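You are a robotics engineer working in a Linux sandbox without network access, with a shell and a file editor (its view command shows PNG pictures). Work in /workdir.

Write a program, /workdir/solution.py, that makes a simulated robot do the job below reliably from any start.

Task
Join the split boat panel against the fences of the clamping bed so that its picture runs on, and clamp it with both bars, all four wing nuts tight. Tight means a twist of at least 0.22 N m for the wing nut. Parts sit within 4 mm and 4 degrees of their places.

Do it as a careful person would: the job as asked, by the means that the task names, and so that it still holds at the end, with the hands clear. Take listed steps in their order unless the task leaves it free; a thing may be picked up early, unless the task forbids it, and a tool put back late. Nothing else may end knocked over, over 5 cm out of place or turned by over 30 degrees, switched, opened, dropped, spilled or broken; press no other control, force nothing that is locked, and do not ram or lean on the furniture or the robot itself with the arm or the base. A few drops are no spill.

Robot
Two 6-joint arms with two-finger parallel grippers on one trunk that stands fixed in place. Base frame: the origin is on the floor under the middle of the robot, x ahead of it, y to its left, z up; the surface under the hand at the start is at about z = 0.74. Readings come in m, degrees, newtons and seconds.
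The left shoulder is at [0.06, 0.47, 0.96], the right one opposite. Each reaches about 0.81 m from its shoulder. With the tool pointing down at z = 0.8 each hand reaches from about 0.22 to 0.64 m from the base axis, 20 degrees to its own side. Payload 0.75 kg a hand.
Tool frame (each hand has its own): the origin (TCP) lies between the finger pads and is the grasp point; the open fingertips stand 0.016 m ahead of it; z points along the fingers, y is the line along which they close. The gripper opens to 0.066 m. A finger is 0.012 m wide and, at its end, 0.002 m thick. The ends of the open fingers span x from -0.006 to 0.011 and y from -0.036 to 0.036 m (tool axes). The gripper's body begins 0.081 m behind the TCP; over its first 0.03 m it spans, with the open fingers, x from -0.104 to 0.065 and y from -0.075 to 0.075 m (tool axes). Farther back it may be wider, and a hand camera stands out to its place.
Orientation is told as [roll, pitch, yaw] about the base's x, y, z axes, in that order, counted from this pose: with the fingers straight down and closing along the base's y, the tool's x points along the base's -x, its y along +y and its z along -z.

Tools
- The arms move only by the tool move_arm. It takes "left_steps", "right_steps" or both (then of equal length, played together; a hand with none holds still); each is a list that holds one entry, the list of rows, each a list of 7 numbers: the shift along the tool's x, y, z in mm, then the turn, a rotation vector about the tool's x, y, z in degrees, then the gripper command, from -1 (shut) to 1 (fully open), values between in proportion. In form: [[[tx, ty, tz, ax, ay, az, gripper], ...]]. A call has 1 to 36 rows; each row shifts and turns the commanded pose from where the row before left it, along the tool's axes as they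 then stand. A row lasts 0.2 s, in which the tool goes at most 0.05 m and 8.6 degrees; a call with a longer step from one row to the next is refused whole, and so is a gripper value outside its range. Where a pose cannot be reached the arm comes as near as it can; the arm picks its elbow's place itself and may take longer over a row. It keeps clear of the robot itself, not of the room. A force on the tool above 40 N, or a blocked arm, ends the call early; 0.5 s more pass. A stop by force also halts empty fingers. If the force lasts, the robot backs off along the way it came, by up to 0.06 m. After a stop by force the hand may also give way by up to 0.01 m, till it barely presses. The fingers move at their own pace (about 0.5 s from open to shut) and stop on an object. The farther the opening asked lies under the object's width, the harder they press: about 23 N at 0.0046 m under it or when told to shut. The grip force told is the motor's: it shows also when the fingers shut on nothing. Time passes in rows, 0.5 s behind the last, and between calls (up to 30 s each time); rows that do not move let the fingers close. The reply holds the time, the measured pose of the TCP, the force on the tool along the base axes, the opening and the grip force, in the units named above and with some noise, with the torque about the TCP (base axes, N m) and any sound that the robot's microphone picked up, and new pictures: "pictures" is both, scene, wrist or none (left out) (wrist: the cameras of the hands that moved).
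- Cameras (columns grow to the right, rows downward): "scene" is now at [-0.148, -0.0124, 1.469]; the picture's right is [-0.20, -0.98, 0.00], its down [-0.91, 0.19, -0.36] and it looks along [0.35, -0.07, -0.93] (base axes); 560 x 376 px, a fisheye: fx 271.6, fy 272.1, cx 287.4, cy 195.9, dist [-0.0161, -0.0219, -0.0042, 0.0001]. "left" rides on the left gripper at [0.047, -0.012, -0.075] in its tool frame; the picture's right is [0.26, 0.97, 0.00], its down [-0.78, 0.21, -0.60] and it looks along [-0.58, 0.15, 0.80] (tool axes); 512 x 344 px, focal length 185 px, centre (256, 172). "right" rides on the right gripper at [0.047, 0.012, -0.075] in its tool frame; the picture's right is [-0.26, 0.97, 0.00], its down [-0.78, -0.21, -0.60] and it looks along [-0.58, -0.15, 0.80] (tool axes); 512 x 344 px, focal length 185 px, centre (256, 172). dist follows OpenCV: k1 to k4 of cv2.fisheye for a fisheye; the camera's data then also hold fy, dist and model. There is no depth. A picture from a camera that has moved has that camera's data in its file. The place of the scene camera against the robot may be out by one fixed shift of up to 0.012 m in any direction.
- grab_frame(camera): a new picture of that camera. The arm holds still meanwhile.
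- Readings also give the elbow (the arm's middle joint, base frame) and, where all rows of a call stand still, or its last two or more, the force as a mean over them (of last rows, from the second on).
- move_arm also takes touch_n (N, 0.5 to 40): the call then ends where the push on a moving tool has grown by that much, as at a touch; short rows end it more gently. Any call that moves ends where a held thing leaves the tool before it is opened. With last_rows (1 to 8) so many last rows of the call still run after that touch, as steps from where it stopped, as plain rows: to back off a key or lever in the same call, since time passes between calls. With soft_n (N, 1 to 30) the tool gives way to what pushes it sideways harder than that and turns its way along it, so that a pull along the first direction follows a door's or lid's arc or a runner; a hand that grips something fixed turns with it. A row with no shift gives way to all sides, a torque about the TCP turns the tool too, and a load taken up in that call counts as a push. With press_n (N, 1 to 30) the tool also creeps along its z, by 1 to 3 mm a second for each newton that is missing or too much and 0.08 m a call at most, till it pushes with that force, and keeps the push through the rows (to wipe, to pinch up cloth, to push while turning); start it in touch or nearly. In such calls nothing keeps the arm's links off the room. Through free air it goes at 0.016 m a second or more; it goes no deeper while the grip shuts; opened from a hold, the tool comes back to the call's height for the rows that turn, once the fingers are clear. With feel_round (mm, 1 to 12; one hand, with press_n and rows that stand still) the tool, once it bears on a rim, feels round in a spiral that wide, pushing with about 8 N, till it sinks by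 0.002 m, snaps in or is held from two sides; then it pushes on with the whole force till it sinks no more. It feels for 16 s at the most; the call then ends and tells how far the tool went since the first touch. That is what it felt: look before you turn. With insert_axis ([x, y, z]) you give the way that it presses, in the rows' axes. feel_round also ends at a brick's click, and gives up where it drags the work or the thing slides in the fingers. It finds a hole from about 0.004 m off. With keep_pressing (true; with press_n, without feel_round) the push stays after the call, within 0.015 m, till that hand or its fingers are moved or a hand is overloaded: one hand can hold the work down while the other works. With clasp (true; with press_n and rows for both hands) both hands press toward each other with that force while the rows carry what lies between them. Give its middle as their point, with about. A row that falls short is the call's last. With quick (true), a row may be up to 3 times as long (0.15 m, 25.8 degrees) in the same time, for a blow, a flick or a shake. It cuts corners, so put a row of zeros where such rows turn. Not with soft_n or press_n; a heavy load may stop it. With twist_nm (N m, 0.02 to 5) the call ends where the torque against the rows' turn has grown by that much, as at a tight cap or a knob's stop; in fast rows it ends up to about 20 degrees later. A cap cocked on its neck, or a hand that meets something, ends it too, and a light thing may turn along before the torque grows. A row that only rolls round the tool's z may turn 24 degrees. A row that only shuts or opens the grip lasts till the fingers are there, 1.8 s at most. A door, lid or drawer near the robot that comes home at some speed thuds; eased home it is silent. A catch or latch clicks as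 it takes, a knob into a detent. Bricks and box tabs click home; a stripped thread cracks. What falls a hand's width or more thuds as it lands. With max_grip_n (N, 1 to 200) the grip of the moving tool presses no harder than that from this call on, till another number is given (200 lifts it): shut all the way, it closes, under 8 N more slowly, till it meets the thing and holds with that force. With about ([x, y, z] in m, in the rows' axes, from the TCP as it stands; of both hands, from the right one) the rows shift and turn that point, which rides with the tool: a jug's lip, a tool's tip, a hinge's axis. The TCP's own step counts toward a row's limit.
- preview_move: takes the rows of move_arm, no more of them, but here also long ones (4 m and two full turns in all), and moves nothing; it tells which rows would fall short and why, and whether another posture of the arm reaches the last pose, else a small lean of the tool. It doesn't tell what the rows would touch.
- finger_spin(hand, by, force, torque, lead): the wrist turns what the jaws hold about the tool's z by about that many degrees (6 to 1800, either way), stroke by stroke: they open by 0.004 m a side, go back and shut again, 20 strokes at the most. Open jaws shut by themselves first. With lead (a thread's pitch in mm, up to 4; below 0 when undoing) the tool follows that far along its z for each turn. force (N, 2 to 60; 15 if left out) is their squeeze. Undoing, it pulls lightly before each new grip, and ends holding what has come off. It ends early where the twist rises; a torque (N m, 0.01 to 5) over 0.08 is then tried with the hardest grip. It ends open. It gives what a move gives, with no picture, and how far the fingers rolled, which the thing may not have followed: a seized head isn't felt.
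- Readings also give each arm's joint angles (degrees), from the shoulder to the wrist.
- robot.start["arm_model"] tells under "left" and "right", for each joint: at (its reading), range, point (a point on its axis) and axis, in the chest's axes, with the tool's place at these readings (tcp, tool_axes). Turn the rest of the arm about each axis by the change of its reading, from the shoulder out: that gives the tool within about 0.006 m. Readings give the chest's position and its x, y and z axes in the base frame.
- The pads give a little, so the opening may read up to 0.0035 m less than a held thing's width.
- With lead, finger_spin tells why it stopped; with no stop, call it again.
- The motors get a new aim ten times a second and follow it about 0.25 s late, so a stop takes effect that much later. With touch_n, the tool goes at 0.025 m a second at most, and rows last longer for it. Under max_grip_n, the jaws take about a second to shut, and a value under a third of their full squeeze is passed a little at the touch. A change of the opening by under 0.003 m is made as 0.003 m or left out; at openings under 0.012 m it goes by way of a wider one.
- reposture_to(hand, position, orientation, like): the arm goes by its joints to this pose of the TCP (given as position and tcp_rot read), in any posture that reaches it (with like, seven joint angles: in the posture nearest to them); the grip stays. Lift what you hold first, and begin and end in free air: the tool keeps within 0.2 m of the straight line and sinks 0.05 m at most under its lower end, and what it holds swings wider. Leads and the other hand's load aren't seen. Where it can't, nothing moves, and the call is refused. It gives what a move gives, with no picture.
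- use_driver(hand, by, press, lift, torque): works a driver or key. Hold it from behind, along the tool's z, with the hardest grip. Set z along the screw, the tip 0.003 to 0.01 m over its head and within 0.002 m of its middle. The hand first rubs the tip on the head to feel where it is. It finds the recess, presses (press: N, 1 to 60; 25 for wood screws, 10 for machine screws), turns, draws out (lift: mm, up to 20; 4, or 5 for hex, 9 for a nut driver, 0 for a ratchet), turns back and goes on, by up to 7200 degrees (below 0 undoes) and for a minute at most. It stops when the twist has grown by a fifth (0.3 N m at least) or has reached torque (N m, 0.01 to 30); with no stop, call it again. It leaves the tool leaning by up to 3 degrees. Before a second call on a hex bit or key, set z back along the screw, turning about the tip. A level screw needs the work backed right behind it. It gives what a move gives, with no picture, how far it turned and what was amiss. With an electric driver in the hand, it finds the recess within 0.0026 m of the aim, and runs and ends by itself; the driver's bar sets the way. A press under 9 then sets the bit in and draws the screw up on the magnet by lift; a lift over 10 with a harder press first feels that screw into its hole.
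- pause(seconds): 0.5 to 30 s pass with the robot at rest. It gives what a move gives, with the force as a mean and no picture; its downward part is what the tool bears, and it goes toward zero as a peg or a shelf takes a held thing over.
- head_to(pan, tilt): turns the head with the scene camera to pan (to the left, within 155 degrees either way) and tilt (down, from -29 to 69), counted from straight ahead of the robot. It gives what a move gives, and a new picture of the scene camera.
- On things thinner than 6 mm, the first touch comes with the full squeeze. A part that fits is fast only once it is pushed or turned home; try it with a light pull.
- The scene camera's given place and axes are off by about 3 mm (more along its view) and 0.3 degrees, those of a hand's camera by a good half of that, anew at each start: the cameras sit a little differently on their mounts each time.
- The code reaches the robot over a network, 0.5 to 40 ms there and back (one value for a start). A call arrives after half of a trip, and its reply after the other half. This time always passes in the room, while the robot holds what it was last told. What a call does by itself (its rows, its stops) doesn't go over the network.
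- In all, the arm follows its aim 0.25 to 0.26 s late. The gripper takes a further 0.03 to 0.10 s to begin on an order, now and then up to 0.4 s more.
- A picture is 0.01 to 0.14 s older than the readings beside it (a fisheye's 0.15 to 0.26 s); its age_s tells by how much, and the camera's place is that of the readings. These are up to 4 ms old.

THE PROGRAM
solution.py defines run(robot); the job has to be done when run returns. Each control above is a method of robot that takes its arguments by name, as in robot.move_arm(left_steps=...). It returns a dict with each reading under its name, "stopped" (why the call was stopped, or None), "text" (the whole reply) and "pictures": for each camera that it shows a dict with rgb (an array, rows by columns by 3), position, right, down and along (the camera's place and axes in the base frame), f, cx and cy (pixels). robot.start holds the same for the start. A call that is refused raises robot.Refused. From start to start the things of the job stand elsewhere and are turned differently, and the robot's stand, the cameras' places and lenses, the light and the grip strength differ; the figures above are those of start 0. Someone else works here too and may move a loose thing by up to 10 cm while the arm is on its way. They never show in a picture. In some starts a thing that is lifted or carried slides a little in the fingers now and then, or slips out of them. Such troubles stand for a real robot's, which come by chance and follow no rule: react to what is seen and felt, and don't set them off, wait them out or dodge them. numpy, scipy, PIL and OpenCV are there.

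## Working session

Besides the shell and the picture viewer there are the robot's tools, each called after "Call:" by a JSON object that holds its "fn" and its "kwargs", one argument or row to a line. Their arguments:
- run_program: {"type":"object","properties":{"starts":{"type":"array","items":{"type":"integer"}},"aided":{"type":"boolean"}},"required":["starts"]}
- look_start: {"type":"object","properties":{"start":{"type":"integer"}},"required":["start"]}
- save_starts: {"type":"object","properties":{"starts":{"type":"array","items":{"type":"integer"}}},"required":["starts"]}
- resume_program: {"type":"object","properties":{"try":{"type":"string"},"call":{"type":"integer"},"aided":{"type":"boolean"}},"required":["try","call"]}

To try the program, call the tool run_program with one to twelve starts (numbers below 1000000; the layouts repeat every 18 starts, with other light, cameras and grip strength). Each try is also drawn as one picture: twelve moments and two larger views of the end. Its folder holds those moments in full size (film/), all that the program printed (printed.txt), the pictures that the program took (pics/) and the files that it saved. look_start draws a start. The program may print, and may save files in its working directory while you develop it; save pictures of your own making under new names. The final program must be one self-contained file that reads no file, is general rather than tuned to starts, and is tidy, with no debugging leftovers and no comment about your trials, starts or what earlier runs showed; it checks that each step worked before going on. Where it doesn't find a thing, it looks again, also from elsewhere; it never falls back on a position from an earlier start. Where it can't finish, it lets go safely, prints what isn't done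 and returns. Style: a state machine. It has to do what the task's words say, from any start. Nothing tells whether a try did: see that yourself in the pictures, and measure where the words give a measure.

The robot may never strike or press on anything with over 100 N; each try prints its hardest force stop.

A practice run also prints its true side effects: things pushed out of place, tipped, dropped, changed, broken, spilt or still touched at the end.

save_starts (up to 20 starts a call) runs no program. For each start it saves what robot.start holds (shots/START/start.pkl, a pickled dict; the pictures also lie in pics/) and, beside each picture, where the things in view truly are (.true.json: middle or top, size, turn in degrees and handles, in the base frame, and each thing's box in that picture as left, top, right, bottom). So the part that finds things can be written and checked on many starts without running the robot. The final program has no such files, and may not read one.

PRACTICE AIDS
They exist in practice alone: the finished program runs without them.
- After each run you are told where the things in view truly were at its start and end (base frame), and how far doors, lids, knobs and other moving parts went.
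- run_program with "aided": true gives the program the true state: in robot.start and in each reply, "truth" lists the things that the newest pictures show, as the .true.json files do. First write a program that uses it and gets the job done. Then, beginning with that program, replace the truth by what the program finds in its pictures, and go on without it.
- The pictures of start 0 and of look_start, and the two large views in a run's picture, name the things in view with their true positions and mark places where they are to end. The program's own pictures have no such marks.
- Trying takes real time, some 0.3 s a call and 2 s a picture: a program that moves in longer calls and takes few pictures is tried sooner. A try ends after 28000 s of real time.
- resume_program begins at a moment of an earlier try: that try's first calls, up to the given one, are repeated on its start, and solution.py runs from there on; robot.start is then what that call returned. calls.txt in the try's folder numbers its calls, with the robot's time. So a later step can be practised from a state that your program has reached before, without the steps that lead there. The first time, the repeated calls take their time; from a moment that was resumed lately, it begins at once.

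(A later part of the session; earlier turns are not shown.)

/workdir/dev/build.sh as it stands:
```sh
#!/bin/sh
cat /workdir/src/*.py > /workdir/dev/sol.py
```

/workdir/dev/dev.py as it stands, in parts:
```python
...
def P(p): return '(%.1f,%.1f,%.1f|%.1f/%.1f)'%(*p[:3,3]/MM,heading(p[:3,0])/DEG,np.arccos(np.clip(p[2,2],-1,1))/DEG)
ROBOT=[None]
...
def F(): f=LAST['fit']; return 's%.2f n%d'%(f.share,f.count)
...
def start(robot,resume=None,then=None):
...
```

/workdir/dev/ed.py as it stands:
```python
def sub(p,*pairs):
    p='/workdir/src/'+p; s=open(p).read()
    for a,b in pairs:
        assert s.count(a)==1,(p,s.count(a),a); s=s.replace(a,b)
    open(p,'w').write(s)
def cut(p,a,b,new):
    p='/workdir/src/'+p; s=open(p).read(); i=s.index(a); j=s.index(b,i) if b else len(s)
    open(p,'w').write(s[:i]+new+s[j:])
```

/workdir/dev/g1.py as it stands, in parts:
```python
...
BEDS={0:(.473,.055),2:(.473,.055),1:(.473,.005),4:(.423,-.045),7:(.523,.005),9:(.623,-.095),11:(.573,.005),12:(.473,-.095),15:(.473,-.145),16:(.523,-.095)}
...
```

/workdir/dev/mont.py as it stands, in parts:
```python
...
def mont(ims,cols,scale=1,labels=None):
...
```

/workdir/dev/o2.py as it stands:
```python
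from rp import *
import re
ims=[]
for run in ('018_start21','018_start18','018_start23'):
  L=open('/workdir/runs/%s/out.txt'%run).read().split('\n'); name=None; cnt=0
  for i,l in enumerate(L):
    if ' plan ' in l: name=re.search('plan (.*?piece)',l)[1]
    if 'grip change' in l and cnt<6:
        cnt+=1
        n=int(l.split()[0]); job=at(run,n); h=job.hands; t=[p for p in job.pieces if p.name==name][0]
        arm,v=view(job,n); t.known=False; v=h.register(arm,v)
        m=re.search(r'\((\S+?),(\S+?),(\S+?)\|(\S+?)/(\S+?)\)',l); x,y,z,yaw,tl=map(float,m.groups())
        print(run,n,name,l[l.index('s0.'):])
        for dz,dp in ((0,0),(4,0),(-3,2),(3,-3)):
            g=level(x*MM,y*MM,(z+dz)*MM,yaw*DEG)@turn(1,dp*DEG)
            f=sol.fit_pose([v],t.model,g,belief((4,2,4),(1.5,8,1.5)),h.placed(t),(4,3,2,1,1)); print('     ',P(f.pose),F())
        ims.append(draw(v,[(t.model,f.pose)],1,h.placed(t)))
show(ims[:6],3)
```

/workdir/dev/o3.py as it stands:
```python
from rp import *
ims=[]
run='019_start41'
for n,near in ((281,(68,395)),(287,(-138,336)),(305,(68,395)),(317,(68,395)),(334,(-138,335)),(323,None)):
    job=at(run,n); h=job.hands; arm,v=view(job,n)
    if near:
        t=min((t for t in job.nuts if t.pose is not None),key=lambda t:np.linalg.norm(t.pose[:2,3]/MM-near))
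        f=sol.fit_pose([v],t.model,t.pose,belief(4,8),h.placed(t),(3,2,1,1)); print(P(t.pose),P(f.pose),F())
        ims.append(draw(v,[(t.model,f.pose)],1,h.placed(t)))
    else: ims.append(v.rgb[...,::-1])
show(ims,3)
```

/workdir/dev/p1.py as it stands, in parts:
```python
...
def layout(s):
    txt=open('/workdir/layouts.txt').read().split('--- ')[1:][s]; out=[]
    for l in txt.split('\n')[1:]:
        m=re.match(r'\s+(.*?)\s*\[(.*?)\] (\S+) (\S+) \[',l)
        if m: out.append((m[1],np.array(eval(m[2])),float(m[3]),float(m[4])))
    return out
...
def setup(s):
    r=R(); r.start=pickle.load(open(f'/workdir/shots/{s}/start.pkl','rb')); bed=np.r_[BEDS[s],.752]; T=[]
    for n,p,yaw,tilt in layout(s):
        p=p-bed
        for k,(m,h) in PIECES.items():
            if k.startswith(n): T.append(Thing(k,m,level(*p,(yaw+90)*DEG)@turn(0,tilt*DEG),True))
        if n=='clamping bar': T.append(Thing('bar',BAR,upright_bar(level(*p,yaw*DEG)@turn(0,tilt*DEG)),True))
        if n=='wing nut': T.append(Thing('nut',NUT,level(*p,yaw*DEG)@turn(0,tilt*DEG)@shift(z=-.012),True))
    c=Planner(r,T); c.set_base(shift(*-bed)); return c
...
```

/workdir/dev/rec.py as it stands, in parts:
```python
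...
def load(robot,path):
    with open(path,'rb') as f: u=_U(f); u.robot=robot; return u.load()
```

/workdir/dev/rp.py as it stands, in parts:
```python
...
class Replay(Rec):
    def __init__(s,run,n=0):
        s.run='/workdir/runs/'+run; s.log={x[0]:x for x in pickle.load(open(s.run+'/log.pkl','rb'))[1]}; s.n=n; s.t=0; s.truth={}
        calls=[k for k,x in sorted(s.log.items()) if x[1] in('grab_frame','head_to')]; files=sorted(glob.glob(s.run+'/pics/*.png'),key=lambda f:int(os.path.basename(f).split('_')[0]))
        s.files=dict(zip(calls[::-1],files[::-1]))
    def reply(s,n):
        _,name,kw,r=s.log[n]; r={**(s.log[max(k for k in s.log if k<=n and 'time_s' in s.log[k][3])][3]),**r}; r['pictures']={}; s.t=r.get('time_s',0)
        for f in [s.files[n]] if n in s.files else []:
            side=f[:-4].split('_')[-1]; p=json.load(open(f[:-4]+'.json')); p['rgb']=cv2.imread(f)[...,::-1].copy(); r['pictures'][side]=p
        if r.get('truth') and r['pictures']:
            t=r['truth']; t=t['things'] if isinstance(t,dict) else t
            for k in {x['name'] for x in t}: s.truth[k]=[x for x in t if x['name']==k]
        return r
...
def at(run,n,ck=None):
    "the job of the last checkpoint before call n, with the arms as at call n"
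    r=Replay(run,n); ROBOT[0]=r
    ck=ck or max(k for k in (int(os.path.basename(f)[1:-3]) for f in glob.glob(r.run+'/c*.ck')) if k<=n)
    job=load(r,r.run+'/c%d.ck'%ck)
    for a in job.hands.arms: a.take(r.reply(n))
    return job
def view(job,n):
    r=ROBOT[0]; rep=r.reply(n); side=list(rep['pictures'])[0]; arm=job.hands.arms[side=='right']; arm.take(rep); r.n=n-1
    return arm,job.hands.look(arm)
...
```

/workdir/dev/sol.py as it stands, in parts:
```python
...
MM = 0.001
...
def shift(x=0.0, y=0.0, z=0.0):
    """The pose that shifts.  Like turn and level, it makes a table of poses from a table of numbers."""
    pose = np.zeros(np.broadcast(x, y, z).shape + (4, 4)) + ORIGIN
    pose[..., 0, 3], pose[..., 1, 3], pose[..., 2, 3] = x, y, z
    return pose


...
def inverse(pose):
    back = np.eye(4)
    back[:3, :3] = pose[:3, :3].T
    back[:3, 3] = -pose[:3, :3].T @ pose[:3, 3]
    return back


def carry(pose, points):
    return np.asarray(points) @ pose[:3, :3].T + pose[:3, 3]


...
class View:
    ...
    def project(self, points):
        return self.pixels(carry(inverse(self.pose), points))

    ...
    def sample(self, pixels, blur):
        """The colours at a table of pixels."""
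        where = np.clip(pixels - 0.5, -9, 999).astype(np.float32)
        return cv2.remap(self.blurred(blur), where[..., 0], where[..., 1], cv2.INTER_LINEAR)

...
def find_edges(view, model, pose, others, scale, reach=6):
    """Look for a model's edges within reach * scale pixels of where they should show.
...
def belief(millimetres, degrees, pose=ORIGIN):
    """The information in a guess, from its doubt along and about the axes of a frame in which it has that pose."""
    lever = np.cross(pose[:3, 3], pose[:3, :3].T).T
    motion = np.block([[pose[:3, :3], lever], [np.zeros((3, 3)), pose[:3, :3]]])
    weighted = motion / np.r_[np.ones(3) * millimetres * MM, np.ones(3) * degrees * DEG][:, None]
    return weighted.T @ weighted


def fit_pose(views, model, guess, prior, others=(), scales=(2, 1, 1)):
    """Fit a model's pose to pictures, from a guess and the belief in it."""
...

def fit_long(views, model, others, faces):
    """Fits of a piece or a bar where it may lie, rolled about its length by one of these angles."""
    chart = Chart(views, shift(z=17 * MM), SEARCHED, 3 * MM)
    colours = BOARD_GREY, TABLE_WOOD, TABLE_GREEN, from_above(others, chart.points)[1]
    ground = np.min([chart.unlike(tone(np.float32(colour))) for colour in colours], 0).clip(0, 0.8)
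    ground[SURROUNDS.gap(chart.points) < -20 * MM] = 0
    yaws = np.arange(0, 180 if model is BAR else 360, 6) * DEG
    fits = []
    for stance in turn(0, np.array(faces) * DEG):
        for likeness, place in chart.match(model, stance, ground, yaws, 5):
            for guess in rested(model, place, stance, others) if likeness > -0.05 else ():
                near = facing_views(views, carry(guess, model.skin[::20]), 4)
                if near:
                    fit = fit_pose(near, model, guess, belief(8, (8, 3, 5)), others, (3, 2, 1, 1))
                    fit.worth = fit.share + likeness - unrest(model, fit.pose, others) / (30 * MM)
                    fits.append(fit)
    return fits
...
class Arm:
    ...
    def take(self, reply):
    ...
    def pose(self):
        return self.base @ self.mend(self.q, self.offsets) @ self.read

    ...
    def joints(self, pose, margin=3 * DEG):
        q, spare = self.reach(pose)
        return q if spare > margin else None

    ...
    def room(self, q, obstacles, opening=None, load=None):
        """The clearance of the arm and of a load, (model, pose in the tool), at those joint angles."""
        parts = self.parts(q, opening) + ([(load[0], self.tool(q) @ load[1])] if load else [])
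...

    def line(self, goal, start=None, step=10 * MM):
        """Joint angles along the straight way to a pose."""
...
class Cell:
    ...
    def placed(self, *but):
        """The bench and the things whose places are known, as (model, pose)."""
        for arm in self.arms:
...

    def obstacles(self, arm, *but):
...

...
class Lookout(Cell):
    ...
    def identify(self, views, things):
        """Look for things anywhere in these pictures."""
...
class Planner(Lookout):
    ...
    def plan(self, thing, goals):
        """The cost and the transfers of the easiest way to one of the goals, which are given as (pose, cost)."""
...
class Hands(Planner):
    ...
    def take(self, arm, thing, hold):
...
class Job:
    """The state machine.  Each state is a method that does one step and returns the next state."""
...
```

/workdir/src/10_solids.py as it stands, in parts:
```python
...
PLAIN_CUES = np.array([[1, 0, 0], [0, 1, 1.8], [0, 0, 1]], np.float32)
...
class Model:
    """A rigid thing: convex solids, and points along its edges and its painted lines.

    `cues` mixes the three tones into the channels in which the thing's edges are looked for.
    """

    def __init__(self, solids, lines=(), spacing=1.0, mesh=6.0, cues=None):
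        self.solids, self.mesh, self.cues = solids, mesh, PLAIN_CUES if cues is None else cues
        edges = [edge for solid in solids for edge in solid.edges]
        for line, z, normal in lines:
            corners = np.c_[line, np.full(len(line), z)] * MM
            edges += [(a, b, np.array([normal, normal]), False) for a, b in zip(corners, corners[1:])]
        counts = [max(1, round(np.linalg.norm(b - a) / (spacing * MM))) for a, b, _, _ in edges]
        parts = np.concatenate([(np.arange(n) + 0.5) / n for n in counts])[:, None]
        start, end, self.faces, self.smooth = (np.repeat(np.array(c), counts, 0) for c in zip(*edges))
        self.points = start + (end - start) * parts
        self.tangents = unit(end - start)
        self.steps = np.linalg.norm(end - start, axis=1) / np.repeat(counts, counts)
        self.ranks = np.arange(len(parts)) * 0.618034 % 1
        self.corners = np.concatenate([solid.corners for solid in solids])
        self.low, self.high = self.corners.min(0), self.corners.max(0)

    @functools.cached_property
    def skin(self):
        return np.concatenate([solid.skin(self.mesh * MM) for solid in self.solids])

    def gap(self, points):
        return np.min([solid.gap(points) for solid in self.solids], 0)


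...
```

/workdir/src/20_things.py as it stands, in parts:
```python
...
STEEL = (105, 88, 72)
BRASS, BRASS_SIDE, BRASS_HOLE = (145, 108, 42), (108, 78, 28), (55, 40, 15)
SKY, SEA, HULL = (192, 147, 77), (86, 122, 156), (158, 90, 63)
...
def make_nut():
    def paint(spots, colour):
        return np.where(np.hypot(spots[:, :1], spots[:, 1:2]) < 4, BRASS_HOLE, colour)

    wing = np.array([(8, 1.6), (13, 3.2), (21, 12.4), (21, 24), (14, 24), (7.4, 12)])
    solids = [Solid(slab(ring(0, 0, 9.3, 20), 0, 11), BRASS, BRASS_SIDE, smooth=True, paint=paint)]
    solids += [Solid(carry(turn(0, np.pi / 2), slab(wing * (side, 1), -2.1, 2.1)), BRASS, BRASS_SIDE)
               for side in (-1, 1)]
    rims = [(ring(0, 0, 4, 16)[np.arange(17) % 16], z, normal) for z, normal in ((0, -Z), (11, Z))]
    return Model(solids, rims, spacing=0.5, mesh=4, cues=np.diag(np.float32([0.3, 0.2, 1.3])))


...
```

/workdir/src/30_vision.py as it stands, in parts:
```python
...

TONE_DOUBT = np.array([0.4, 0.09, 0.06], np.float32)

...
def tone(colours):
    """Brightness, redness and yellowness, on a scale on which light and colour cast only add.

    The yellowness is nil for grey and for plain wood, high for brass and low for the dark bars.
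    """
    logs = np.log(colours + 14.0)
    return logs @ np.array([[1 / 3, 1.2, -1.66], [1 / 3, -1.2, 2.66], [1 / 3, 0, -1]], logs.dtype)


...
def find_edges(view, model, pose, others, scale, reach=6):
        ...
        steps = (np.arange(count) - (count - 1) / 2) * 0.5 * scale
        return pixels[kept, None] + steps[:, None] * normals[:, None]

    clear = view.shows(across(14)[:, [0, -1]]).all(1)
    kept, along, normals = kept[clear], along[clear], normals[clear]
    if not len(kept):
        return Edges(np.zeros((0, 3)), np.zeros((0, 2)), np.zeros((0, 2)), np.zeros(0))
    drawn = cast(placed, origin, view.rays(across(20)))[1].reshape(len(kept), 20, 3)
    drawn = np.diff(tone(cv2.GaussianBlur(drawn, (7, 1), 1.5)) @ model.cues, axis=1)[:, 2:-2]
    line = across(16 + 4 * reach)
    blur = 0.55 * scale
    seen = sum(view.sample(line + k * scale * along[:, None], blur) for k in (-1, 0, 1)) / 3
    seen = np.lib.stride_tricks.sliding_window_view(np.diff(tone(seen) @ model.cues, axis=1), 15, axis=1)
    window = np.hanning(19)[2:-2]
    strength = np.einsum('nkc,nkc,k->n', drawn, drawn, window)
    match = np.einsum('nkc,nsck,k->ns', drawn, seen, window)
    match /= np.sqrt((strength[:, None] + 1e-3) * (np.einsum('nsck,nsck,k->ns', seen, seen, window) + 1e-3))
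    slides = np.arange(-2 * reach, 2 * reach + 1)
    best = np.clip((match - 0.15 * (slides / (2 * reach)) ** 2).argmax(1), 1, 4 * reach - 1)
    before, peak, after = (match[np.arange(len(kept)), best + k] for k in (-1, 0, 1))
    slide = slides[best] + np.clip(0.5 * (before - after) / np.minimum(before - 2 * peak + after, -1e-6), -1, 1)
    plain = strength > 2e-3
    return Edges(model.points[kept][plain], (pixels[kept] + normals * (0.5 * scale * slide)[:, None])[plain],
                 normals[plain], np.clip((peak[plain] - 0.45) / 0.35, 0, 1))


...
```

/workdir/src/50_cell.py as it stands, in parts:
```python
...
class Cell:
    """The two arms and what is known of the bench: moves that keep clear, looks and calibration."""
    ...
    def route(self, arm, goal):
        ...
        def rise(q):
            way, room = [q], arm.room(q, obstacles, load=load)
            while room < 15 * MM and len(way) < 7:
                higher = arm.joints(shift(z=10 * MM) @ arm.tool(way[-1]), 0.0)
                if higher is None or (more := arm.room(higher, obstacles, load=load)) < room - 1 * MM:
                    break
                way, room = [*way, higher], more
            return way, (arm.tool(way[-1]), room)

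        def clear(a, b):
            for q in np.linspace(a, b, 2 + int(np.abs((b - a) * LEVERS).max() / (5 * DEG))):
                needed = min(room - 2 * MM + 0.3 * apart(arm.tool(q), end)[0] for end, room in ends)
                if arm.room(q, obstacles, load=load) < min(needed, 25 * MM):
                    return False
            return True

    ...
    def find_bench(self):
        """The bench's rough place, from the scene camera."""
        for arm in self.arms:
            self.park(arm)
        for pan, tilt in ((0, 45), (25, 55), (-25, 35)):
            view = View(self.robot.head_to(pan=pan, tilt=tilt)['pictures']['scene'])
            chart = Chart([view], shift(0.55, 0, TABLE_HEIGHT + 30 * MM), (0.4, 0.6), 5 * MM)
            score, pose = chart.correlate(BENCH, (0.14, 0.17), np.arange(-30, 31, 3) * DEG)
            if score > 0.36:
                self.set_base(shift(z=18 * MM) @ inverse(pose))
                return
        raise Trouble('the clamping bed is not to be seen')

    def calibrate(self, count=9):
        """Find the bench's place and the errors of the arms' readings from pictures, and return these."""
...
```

View /workdir/v/a.png

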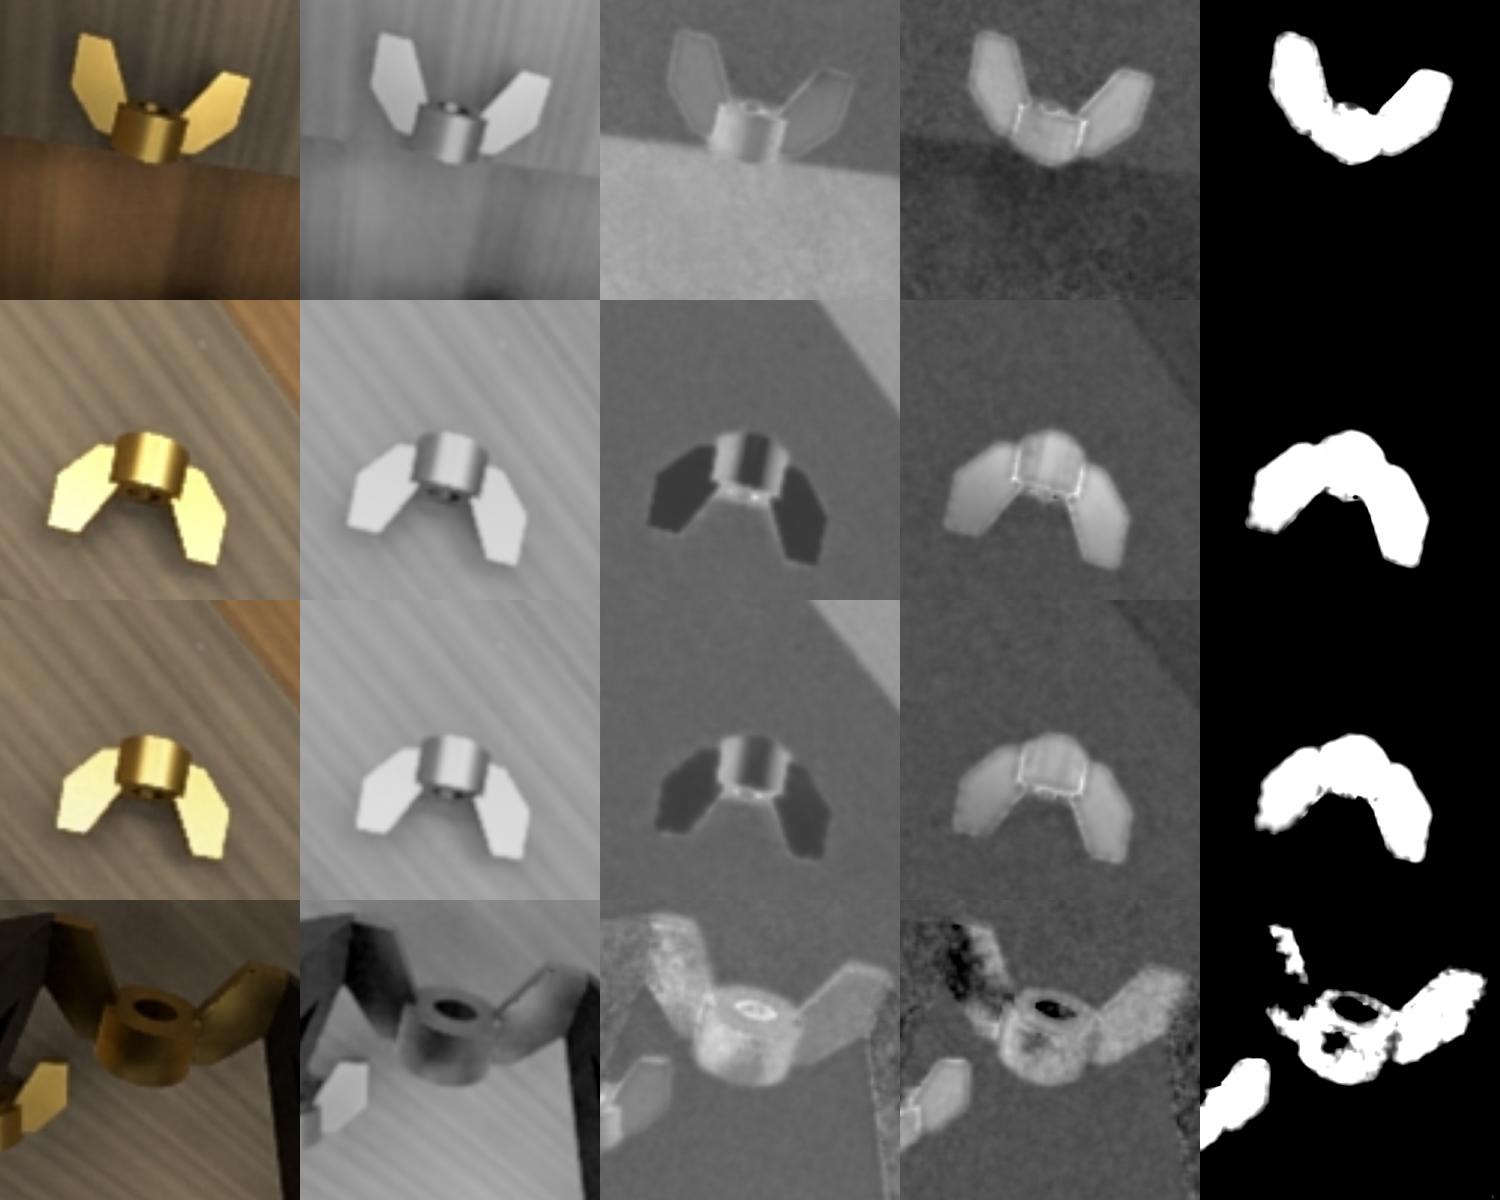

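```bash
cd /workdir/dev; cp -r ../src ../src_bak1; python3 - <<'E'
from ed import *
sub('30_vision.py',
("""TONE_DOUBT =""","""TONE_MIX = np.array([[1 / 3, 1.2, -1.66], [1 / 3, -1.2, 2.66], [1 / 3, 0, -1]], np.float32)
TONE_DOUBT ="""),
("""    logs = np.log(colours + 14.0)
    return logs @ np.array([[1 / 3, 1.2, -1.66], [1 / 3, -1.2, 2.66], [1 / 3, 0, -1]], logs.dtype)
""",'''    return np.log(colours + 14.0) @ TONE_MIX


def changes(colours, cues):
    """How the tones change along short lines of colours."""
    return np.diff(colours, axis=-2) / (colours.mean(-2, keepdims=True) + 14) @ TONE_MIX @ cues
'''),
("""    drawn = np.diff(tone(cv2.GaussianBlur(drawn, (7, 1), 1.5)) @ model.cues, axis=1)[:, 2:-2]""",
"""    drawn = changes(cv2.GaussianBlur(drawn, (7, 1), 1.5)[:, 2:-2], model.cues)"""),
("""    seen = np.lib.stride_tricks.sliding_window_view(np.diff(tone(seen) @ model.cues, axis=1), 15, axis=1)""",
"""    seen = changes(np.lib.stride_tricks.sliding_window_view(seen, 16, axis=1).swapaxes(2, 3), model.cues)"""),
("""    match = np.einsum('nkc,nsck,k->ns', drawn, seen, window)
""","""    match = np.einsum('nkc,nskc,k->cns', drawn, seen, window)
    match = (np.abs(match[0]) if model.shiny else match[0]) + match[1] + match[2]
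"""),
("np.einsum('nsck,nsck,k->ns', seen, seen, window)","np.einsum('nskc,nskc,k->ns', seen, seen, window)"))
sub('10_solids.py',("mesh=6.0, cues=None):","mesh=6.0, cues=PLAIN_CUES, shiny=False):"),
("self.solids, self.mesh, self.cues = solids, mesh, PLAIN_CUES if cues is None else cues","self.solids, self.mesh, self.cues, self.shiny = solids, mesh, cues, shiny"),
("in which the thing's edges are looked for.\n","in which the thing's edges are looked for.\n    A shiny thing may show brighter or darker than what lies behind it.\n"))
sub('20_things.py',("cues=np.diag(np.float32([0.3, 0.2, 1.3])))","cues=np.diag(np.float32([0.6, 0.2, 1.3])), shiny=True)"),
("(145, 108, 42), (108, 78, 28), (55, 40, 15)","(220, 170, 68), (190, 140, 54), (75, 55, 20)"))
E
sh build.sh; python3 o3.py; python3 o2.py 2>&1 | grep -v register | awk 'NR%5==1||NR%5==2'; python3 o3.py >/dev/null
```

```text
(68.7,394.5,9.2|-4.8/89.6) (69.9,394.7,10.8|-5.0/87.0) s0.32 n40
(-138.7,336.8,8.8|-51.7/81.9) (-139.7,335.9,8.3|-53.8/83.5) s0.30 n38
(68.1,394.9,9.1|-4.2/87.4) (69.7,394.8,10.0|-4.5/87.0) s0.29 n36
(67.1,395.7,11.0|-3.6/95.1) (69.6,394.6,11.4|-5.6/91.6) s0.44 n55
(-137.8,335.2,9.2|-53.0/72.8) (-138.6,335.7,8.6|-51.1/76.7) s0.20 n22
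018_start21 68 sun piece s0.50 n138 w 40.8 (-1.3,33.3,64.6|-0.8/0.6)  TRUE (-1,30,66|-91/2)
      (-1.0,33.3,65.1|-0.6/0.5) s0.61 n243
018_start21 90 red sail piece s0.66 n168 w 39.1 (-5.3,4.8,61.5|0.7/1.2)  TRUE (-6,7,61|-89/1)
      (-4.9,5.0,61.4|0.8/1.1) s0.59 n176
018_start21 114 white sail piece s0.61 n214 w 40.3 (-2.9,-35.4,65.0|-0.1/0.9)  TRUE (-2,-35,65|-90/1)
      (-3.2,-35.4,64.8|-0.2/1.2) s0.66 n249
018_start21 138 sprig piece s0.46 n127 w 40.6 (-36.8,25.4,82.6|-14.8/1.6)  TRUE (-36,28,84|-105/1)
      (-36.5,25.5,84.0|-15.0/1.0) s0.62 n250
018_start21 154 sprig piece s0.51 n145 w 41.3 (-5.7,-83.4,56.9|0.3/3.3)  TRUE (-4,-81,63|-90/2)
      (-4.8,-83.9,58.6|-0.1/3.3) s0.59 n251
018_start23 68 sun piece s0.51 n136 w 39.8 (-4.1,49.1,61.2|-0.0/0.3)  TRUE (-4,45,62|-90/1)
      (-4.3,49.2,61.7|0.1/0.5) s0.63 n208
018_start23 93 red sail piece s0.69 n293 w 42.5 (-35.8,199.1,43.0|0.2/0.4)  TRUE (-35,199,44|-90/1)
      (-35.7,199.0,43.0|0.1/0.6) s0.71 n317
```

View /workdir/v/a.png

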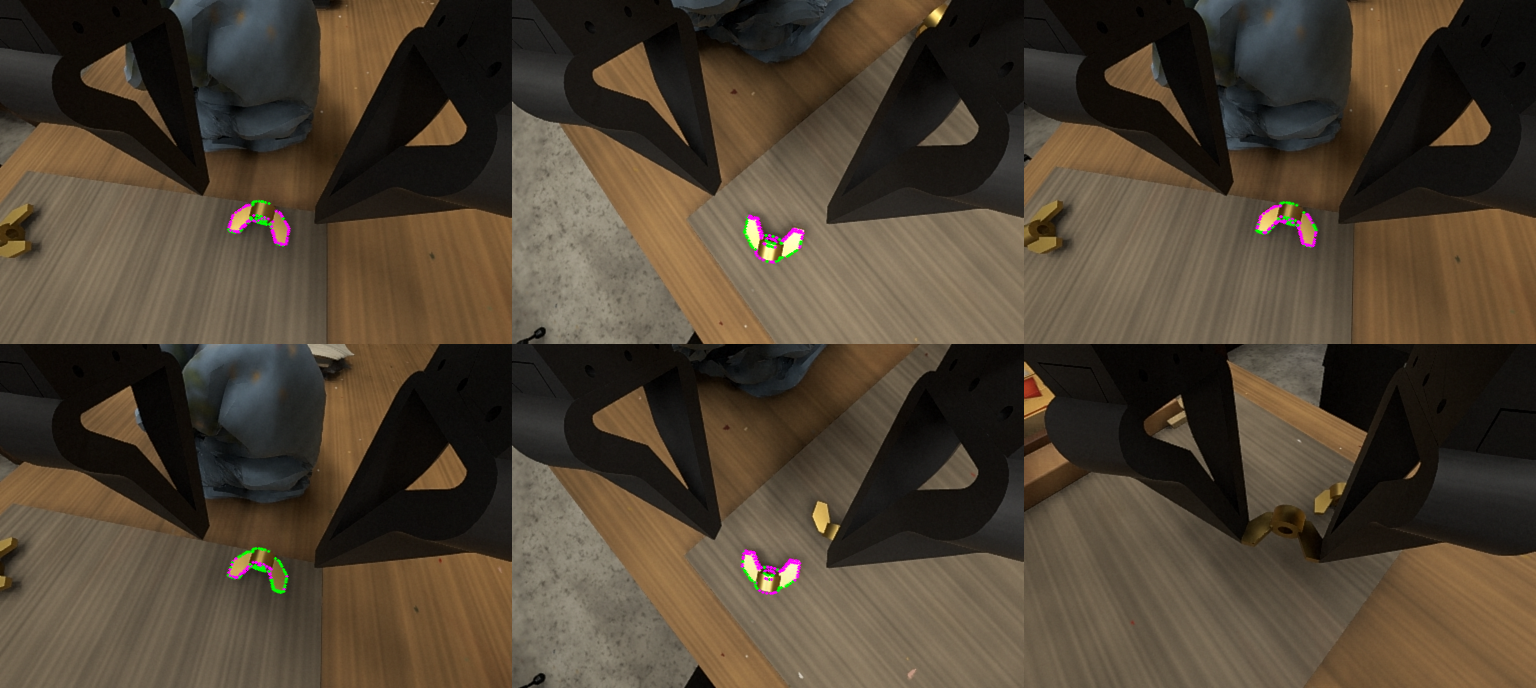

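```bash
cd /workdir/dev; cat > o5.py <<'E'
from rp import *
ims=[]
run='019_start41'
def zoom(v,m,p,others,R=42,S=6):
    c=v.project(carry(p,NUT_MIDDLE)).astype(int)
    px=np.stack(np.meshgrid(np.arange(c[0]-R,c[0]+R,1/S),np.arange(c[1]-R,c[1]+R,1/S)),-1)
    im=(v.sample(px,.3).clip(0,255)/255)**.7*255; im=im.astype(np.uint8)[...,::-1].copy()
    e=find_edges(v,m,p,others,1,3); uv=v.project(carry(p,e.points))
    for a,b,q in zip(uv,e.pixels,e.quality):
        A,B=[tuple(((x-c+R)*S).round().astype(int)) for x in (a,b)]
        cv2.circle(im,A,2,(255,0,0),-1); cv2.line(im,A,B,(0,int(255*q),int(255*(1-q))),1)
    return im
if __name__=='__main__':
  for n,near in ((281,(68,395)),(287,(-138,336)),(317,(68,395)),(334,(-138,335)),(279,(68,395)),(285,(-138,335))):
    job=at(run,n); h=job.hands; arm,v=view(job,n)
    t=min((t for t in job.nuts if t.pose is not None),key=lambda t:np.linalg.norm(t.pose[:2,3]/MM-near))
    f=sol.fit_pose([v],t.model,t.pose,belief(4,8),h.placed(t),(3,2,1,1)); print(P(t.pose),P(f.pose),F())
    ims.append(zoom(v,t.model,f.pose,h.placed(t)))
  cv2.imwrite('/workdir/v/a.png',mont(ims,3))
E
python3 o5.py
```

```text
(68.7,394.5,9.2|-4.8/89.6) (69.9,394.7,10.8|-5.0/87.0) s0.32 n40
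(-138.7,336.8,8.8|-51.7/81.9) (-139.7,335.9,8.3|-53.8/83.5) s0.30 n38
(67.1,395.7,11.0|-3.6/95.1) (69.6,394.6,11.4|-5.6/91.6) s0.44 n55
(-137.8,335.2,9.2|-53.0/72.8) (-138.6,335.7,8.6|-51.1/76.7) s0.20 n22
(68.7,394.5,9.2|-4.8/89.6) (69.1,394.8,8.4|-5.1/89.6) s0.58 n85
(-138.7,336.8,8.8|-51.7/81.9) (-139.7,336.8,8.7|-53.1/82.8) s0.32 n45
```

View /workdir/v/a.png

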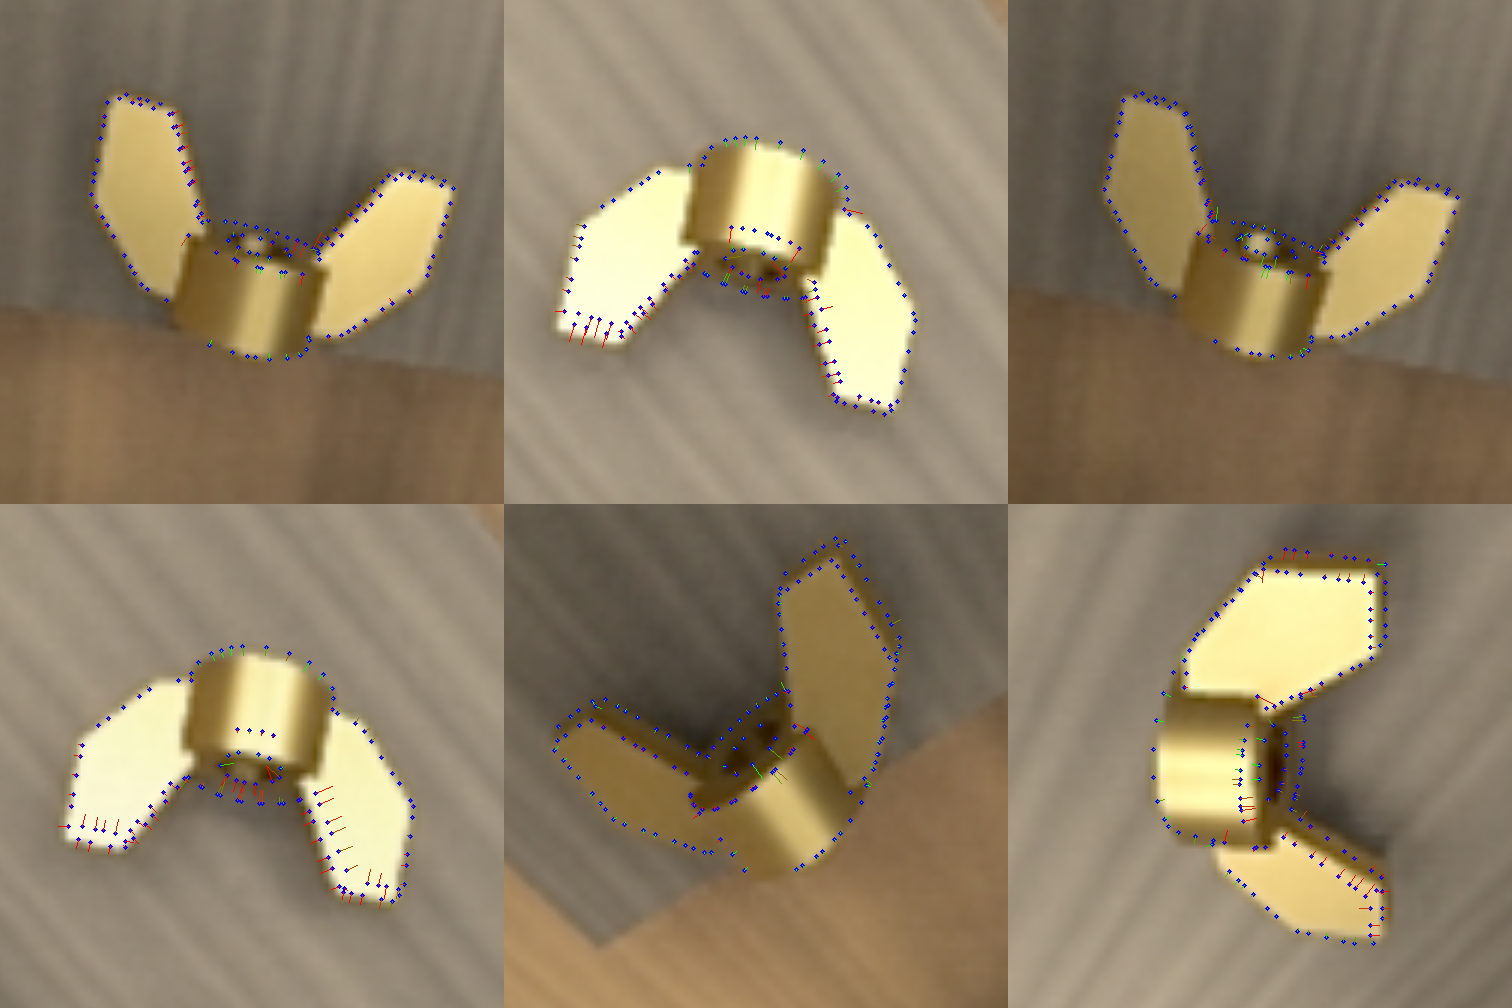

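```bash
cd /workdir/dev; python3 - <<'E'
from ed import *
cut('30_vision.py',"    strength = np.einsum('nkc,nkc,k->n'","    slides = ",'''    strength = np.einsum('nkc,nkc,k->cn', drawn, drawn, window)[..., None]
    match = np.einsum('nkc,nskc,k->cns', drawn, seen, window)
    if model.shiny:
        match = np.hypot(match[0] / np.sqrt(strength[0] + 2e-4), match[2].clip(0) / np.sqrt(strength[2] + 2e-4))
    else:
        match = match.sum(0) / np.sqrt(strength.sum(0) + 1e-3)
    match /= np.sqrt(np.einsum('nskc,nskc,k->ns', seen, seen, window) + 1e-3)
''')
sub('30_vision.py',("plain = strength > 2e-3","plain = strength.sum((0, 2)) > 2e-3"))
sub('20_things.py',("(220, 170, 68), (190, 140, 54), (75, 55, 20)","(220, 170, 68), (105, 76, 26), (45, 32, 10)"),("[0.6, 0.2, 1.3]","[0.5, 0, 1.3]"))
E
sh build.sh; python3 o5.py
```

```text
(68.7,394.5,9.2|-4.8/89.6) (69.9,394.7,10.5|-5.5/90.1) s0.90 n119
(-138.7,336.8,8.8|-51.7/81.9) (-138.1,335.8,11.2|-51.4/90.3) s0.89 n115
(67.1,395.7,11.0|-3.6/95.1) (69.8,394.8,11.0|-6.1/92.5) s0.91 n117
(-137.8,335.2,9.2|-53.0/72.8) (-137.8,335.7,10.3|-50.4/86.7) s0.79 n101
(68.7,394.5,9.2|-4.8/89.6) (68.3,394.4,9.5|-4.8/90.3) s0.91 n135
(-138.7,336.8,8.8|-51.7/81.9) (-139.3,337.0,10.7|-51.7/90.0) s0.81 n120
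```

View /workdir/v/a.png

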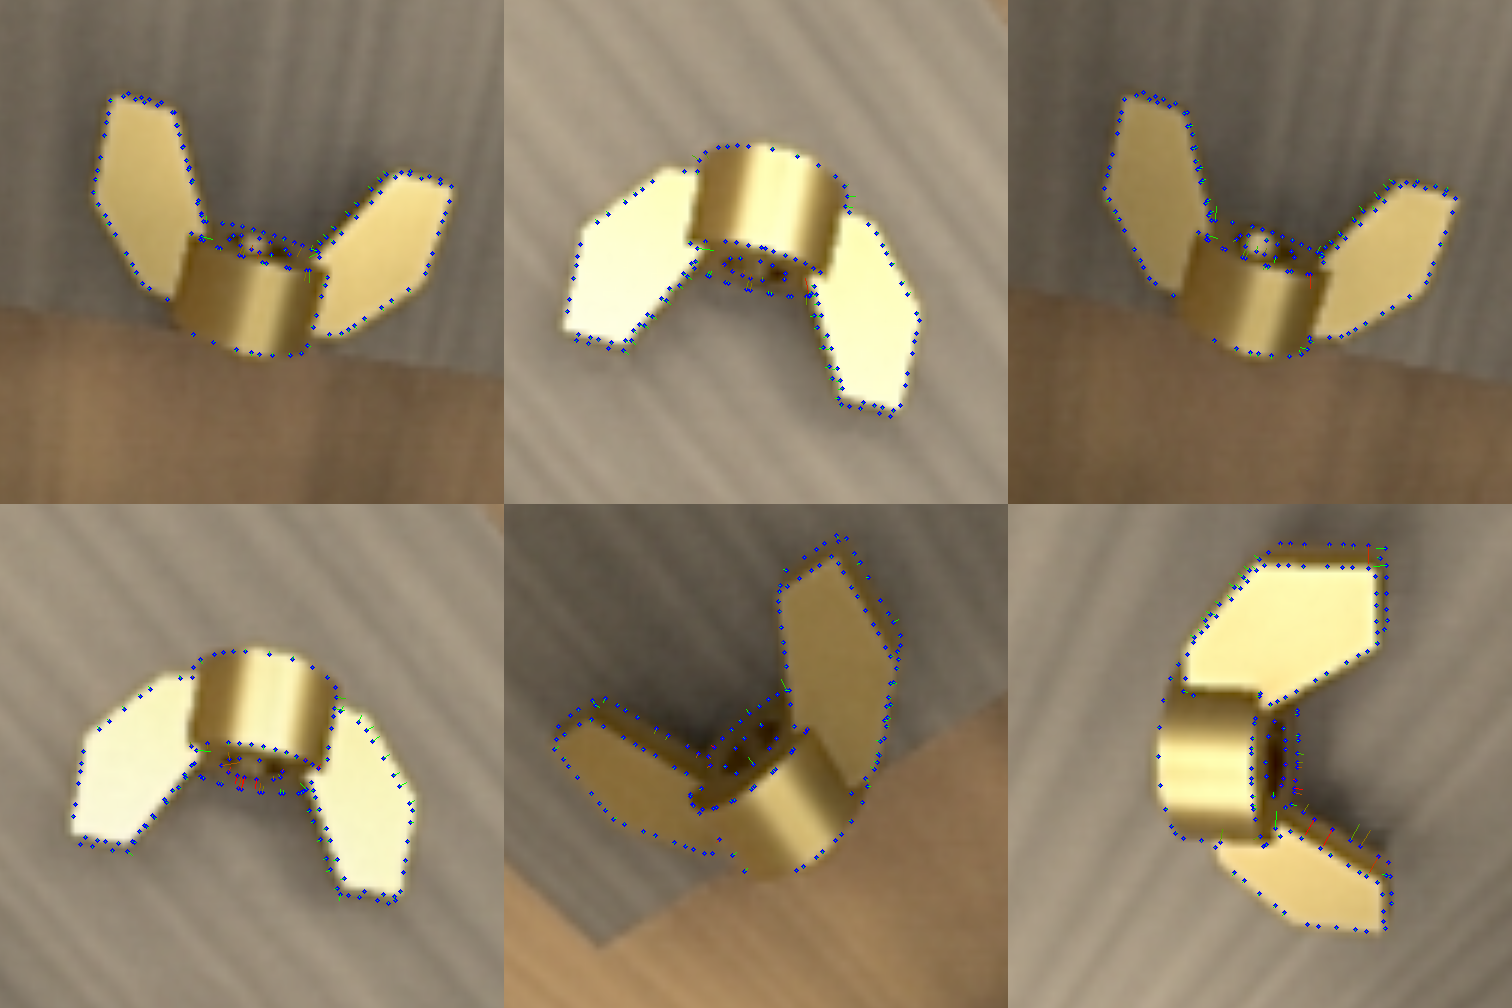

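```bash
cd /workdir/dev; cat s7.py s6.py; ls ../runs/017_start0 ../runs/018_start26 | head -30; cat > o6.py <<'E'
from rp import *
for run in ('019_start40','019_start48'):
    print(open('/workdir/runs/%s/out.txt'%run).read().split('\n')[1:3])
    job=at(run,65); h=job.hands; arm=h.arms[1]; t=job.pieces[0]
    _,st=h.plan(t,[(shift(-6 * MM, -gap * MM) @ PIECES[t.name][1], gap / 30) for gap in (14, 20, 27)]); st=st[0]
    arm.load=t; t.grip=inverse(st.hold.pose); goal=arm.joints(shift(z=HOVER)@st.release@st.hold.pose,DEG)
    obs=h.obstacles(arm); load=(t.model,t.grip)
    print(arm.q/DEG,goal/DEG)
    for up in (0,8,16,25,40):
        r=np.array([0,-1,.3,0,.4,0])*up*DEG
        print(up,np.array([arm.room(q,obs,load=load)/MM for q in np.r_[np.linspace(arm.q,arm.q+r,5),np.linspace(arm.q+r,goal+r,14),np.linspace(goal+r,goal,5)]]).round())
E
python3 o6.py
```

```text
from dbg import *
M=np.array([[1,0,0],[0,1,1.8],[0,0,1]])
B={6:[(-155,-160,90),(-190,205,103)],14:[(-184,-209,76),(-209,220,90)],2:[(-171,276,97),(-155,-160,90)],8:[(-177,-203,95),(-169,135,99)],15:[(-155,-160,90),(-153,233,90)],9:[(-155,-160,90),(-166,138,78)]}
print(tone(np.float32(BAR_WOOD)),tone(np.float32(TABLE_WOOD)),tone(np.float32(BOARD_GREY)))
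for s,bars in B.items():
    keep=pickle.load(open(f'/workdir/runs/009_start{s}/log.pkl','rb'))[2]
    V=keep['survey']+[v for _,v,_ in keep['cal']]
    for v in V: v.tint=np.float32(v.tint@np.linalg.inv(M))
    ch=Chart(V,shift(z=.017),SEARCHED,.003)
    for x,y,a in bars:
        L=carry(inverse(level(x*MM,y*MM,0,a*DEG)),ch.points); k=(abs(L[...,0])<.1)&(abs(L[...,1])<.007)
        print(s,np.percentile(ch.tones[k],[15,50,85],axis=0).T.ravel())
    k=(abs(ch.points[...,0]+.21)<.02)&(abs(ch.points[...,1])<.05); print('   table',np.median(ch.tones[k],0))
from dbg import *
M=np.array([[1,0,0],[0,1,1.8],[0,0,1]]); ims=[]
for s in (2,6,8,9,14,15):
    keep=pickle.load(open(f'/workdir/runs/009_start{s}/log.pkl','rb'))[2]
    V=keep['survey']+[v for _,v,_ in keep['cal']]
    for v in V: v.tint=np.float32(v.tint@np.linalg.inv(M))
    ch=Chart(V,shift(z=.017),SEARCHED,.003)
    ground=np.min([ch.unlike(tone(np.float32(c))) for c in (BOARD_GREY,TABLE_WOOD,BED_WOOD)],0)
    A=np.array([[1 / 3, 1.2, -1.66], [1 / 3, -1.2, 2.66], [1 / 3, 0, -1]])
    rgb=np.clip(np.exp(ch.tones@np.linalg.inv(A))-14,0,255).astype(np.uint8)[...,::-1]
    g=cv2.cvtColor(np.uint8(np.clip(128+160*(np.minimum(ground,.8)-ch.unlike(tone(np.float32(BAR_WOOD)))),0,255)),cv2.COLOR_GRAY2BGR)
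    ims.append(np.vstack([rgb[::-1,::-1][40:],g[::-1,::-1][40:]]))
cv2.imwrite('/workdir/v/a.png',mont(ims,3,1.2))
../runs/017_start0:
calls.txt
film
film.png
log.pkl
out.txt
pics
printed.txt
solution.py

../runs/018_start26:
c1032.ck
c1086.ck
c114.ck
c1140.ck
c168.ck
c222.ck
c276.ck
c330.ck
c384.ck
c438.ck
c492.ck
c546.ck
c60.ck
c600.ck
c654.ck
c708.ck
c762.ck
c816.ck
c870.ck
['  59   108 plan sun piece (-20.2,-346.2,9.8|86.7/0.3) 5.1 r w40 9>10 (-4.8,50.5,30.0|0.0/0.0)', '  61   125   track sun piece (-20.6,-347.0,9.5|86.8/0.6) s0.63 n234  TRUE (-15,-346,10|-3/0)']
  65   130 plan sun piece (-20.2,-346.2,9.8|86.7/0.3) 5.1 r w40 9>10 (-4.8,50.5,30.0|0.0/0.0)
[  6.78  18.25 121.22  14.06  40.24  84.57] [  56.16   54.27   48.69   -9.03   71.69 -125.62]
0 [23. 23. 23. 23. 23. 23.  6.  3.  1. -2. -4. -5. -4. -2. -2.  0.  9. 16. 23. 23. 23. 23. 23. 23.]
8 [23. 23. 26. 30. 30. 30. 30. 30. 30. 30. 30. 30. 27. 25. 22. 22. 30. 30. 30. 30. 30. 30. 30. 23.]
16 [23. 26. 30. 30. 30. 30. 30. 30. 30. 30. 30. 30. 30. 30. 30. 30. 30. 30. 30. 30. 30. 30. 30. 23.]
25 [23. 30. 30. 30. 30. 30. 30. 30. 30. 30. 30. 30. 30. 30. 30. 30. 30. 30. 30. 30. 30. 30. 30. 23.]
40 [23. 30. 30. 30. 30. 30. 30. 30. 30. 30. 30. 30. 30. 30. 30. 30. 30. 30. 30. 30. 30. 30. 30. 23.]
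['  59   112 plan sun piece (4.8,-285.1,11.1|0.1/0.3) 5.2 r w40 10>10 (-4.8,50.5,30.0|0.0/0.0)', '  61   134   track sun piece (4.3,-285.0,11.1|0.0/0.3) s0.65 n242  TRUE (5,-288,10|-90/0)']
  65   139 plan sun piece (4.8,-285.1,11.1|0.1/0.3) 5.2 r w40 10>10 (-4.8,50.5,30.0|0.0/0.0)
[  13.86   23.4   111.37   -5.45   34.77 -163.48] [  49.93   51.71   53.75  -10.25   67.57 -127.62]
0 [20. 20. 20. 20. 20. 20. 10. 12. 14. 15. 10. -2. -2.  4. 17. 18. 20. 21. 23. 23. 23. 23. 23. 23.]
8 [20. 21. 30. 30. 30. 30. 30. 30. 30. 30. 26. 25. 28. 30. 30. 30. 30. 30. 30. 30. 30. 30. 30. 23.]
16 [20. 30. 30. 30. 30. 30. 30. 30. 30. 30. 30. 30. 30. 30. 30. 30. 30. 30. 30. 30. 30. 30. 30. 23.]
25 [20. 30. 30. 30. 30. 30. 30. 30. 30. 30. 30. 30. 30. 30. 30. 30. 30. 30. 30. 30. 30. 30. 30. 23.]
40 [20. 30. 30. 30. 30. 30. 30. 30. 30. 30. 30. 30. 30. 30. 30. 30. 30. 30. 30. 30. 30. 30. 30. 23.]
```

```bash
cd /workdir/dev; python3 - <<'E'
from ed import *
sub('50_cell.py',("while room < 15 * MM and len(way) < 7:","while room < 24 * MM and len(way) < 7:"),
("room - 2 * MM + 0.3 * apart","room - 2 * MM + 0.15 * apart"),("min(needed, 25 * MM)","min(needed, 20 * MM)"))
E
sh build.sh
cat > ev.py <<'E'
"replay calibration and survey of a run; compare with the layout"
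from rp import *
from p1 import layout
from g1 import BEDS
def ready(run):
    r=Replay(run); ROBOT[0]=r; s=int(run.split('start')[1]); 
    r.start=pickle.load(open(f'/workdir/shots/{s%18}/start.pkl','rb'))
    grabs=[n for n in sorted(r.log) if r.log[n][1] in('grab_frame','head_to')]
    job=Job(r); h=job.hands
    for a in h.arms:
        p=json.load(open(r.run+'/pics/000_%s.json'%a.side))
    heads=[n for n in grabs if r.log[n][1]=='head_to']; grabs=[n for n in grabs if n not in heads]
    h.park=lambda a:None; h.travel=lambda *a,**k:None; r.head_to=lambda **k:r.reply(heads.pop(0))
    def look(arm):
        n=grabs.pop(0); rep=r.reply(n); assert arm.side in rep['pictures'],(n,arm.side)
        for a in h.arms: a.take(rep)
        r.n=n-1; return Cell.look(h,arm)
    h.look=look; h.look_at=lambda arm,*a,**k:look(arm)
    h.find_bench(); views=h.calibrate()
    for arm in h.arms: views+=[look(arm) for _ in range(4)]
    del h.look,h.look_at,h.park,h.travel
    return job,views
if __name__=='__main__':
  import io,contextlib
  for run in sys.argv[1:]:
    s=int(run.split('start')[1])%18; fn='/workdir/v/ready_%s.pk'%run
    with contextlib.redirect_stdout(io.StringIO()):
        job,views=ready(run); h=job.hands; W=[]
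        for nm in('fit_nut','fit_long'):
            def wrapf(f0):
                def g(*a):
                    f=f0(*a); b=max(f,key=lambda x:x.worth,default=None) if isinstance(f,list) else f
                    if b: W.append((f0.__name__[4],b))
                    return f
                g.f0=f0; return g
            f0=getattr(sol,nm); setattr(sol,nm,wrapf(getattr(f0,'f0',f0)))
        t0=time.time(); h.identify(views,h.things)
    bed=np.r_[BEDS[s],.752]; L=[(n,p-bed,y,t) for n,p,y,t in layout(s) if 'piece' in n or 'pie' in n or n in('wing nut','clamping bar')]
    print('==',run,'%.0fs'%(time.time()-t0),'missing',[t.name for t in h.things if not t.known])
    for k,f in W:
        c=carry(f.pose,(0,0,.012) if k=='n' else (0,0,0)); n,p,y,t=min(L,key=lambda l:np.linalg.norm(l[1]-c))
        if k=='n' or f.worth<.8 or np.linalg.norm(p-c)>.006: print('   ',n[:6],P(f.pose),'worth %.2f s%.2f'%(f.worth,f.share),'err',((c-p)/MM).round(),'true %d/%d'%(y,t))
E
(python3 ev.py 017_start0 017_start1 017_start3 017_start4 017_start5 017_start6 > ../v/e1.txt 2>&1 &  python3 ev.py 017_start8 017_start9 017_start11 017_start13 017_start14 017_start17 > ../v/e2.txt 2>&1; wait); cat ../v/e1.txt ../v/e2.txt
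```

```text
Traceback (most recent call last):
  File "/workdir/dev/ev.py", line 28, in <module>
    job,views=ready(run); h=job.hands; W=[]
              ~~~~~^^^^^
  File "/workdir/dev/ev.py", line 19, in ready
    h.find_bench(); views=h.calibrate()
                          ~~~~~~~~~~~^^
  File "/workdir/dev/sol.py", line 1203, in calibrate
    view = self.look(arm)
  File "/workdir/dev/ev.py", line 15, in look
    n=grabs.pop(0); rep=r.reply(n); assert arm.side in rep['pictures'],(n,arm.side)
IndexError: pop from empty list
Traceback (most recent call last):
  File "/workdir/dev/ev.py", line 28, in <module>
    job,views=ready(run); h=job.hands; W=[]
              ~~~~~^^^^^
  File "/workdir/dev/ev.py", line 19, in ready
    h.find_bench(); views=h.calibrate()
                          ~~~~~~~~~~~^^
  File "/workdir/dev/sol.py", line 1203, in calibrate
    view = self.look(arm)
  File "/workdir/dev/ev.py", line 15, in look
    n=grabs.pop(0); rep=r.reply(n); assert arm.side in rep['pictures'],(n,arm.side)
IndexError: pop from empty list
```

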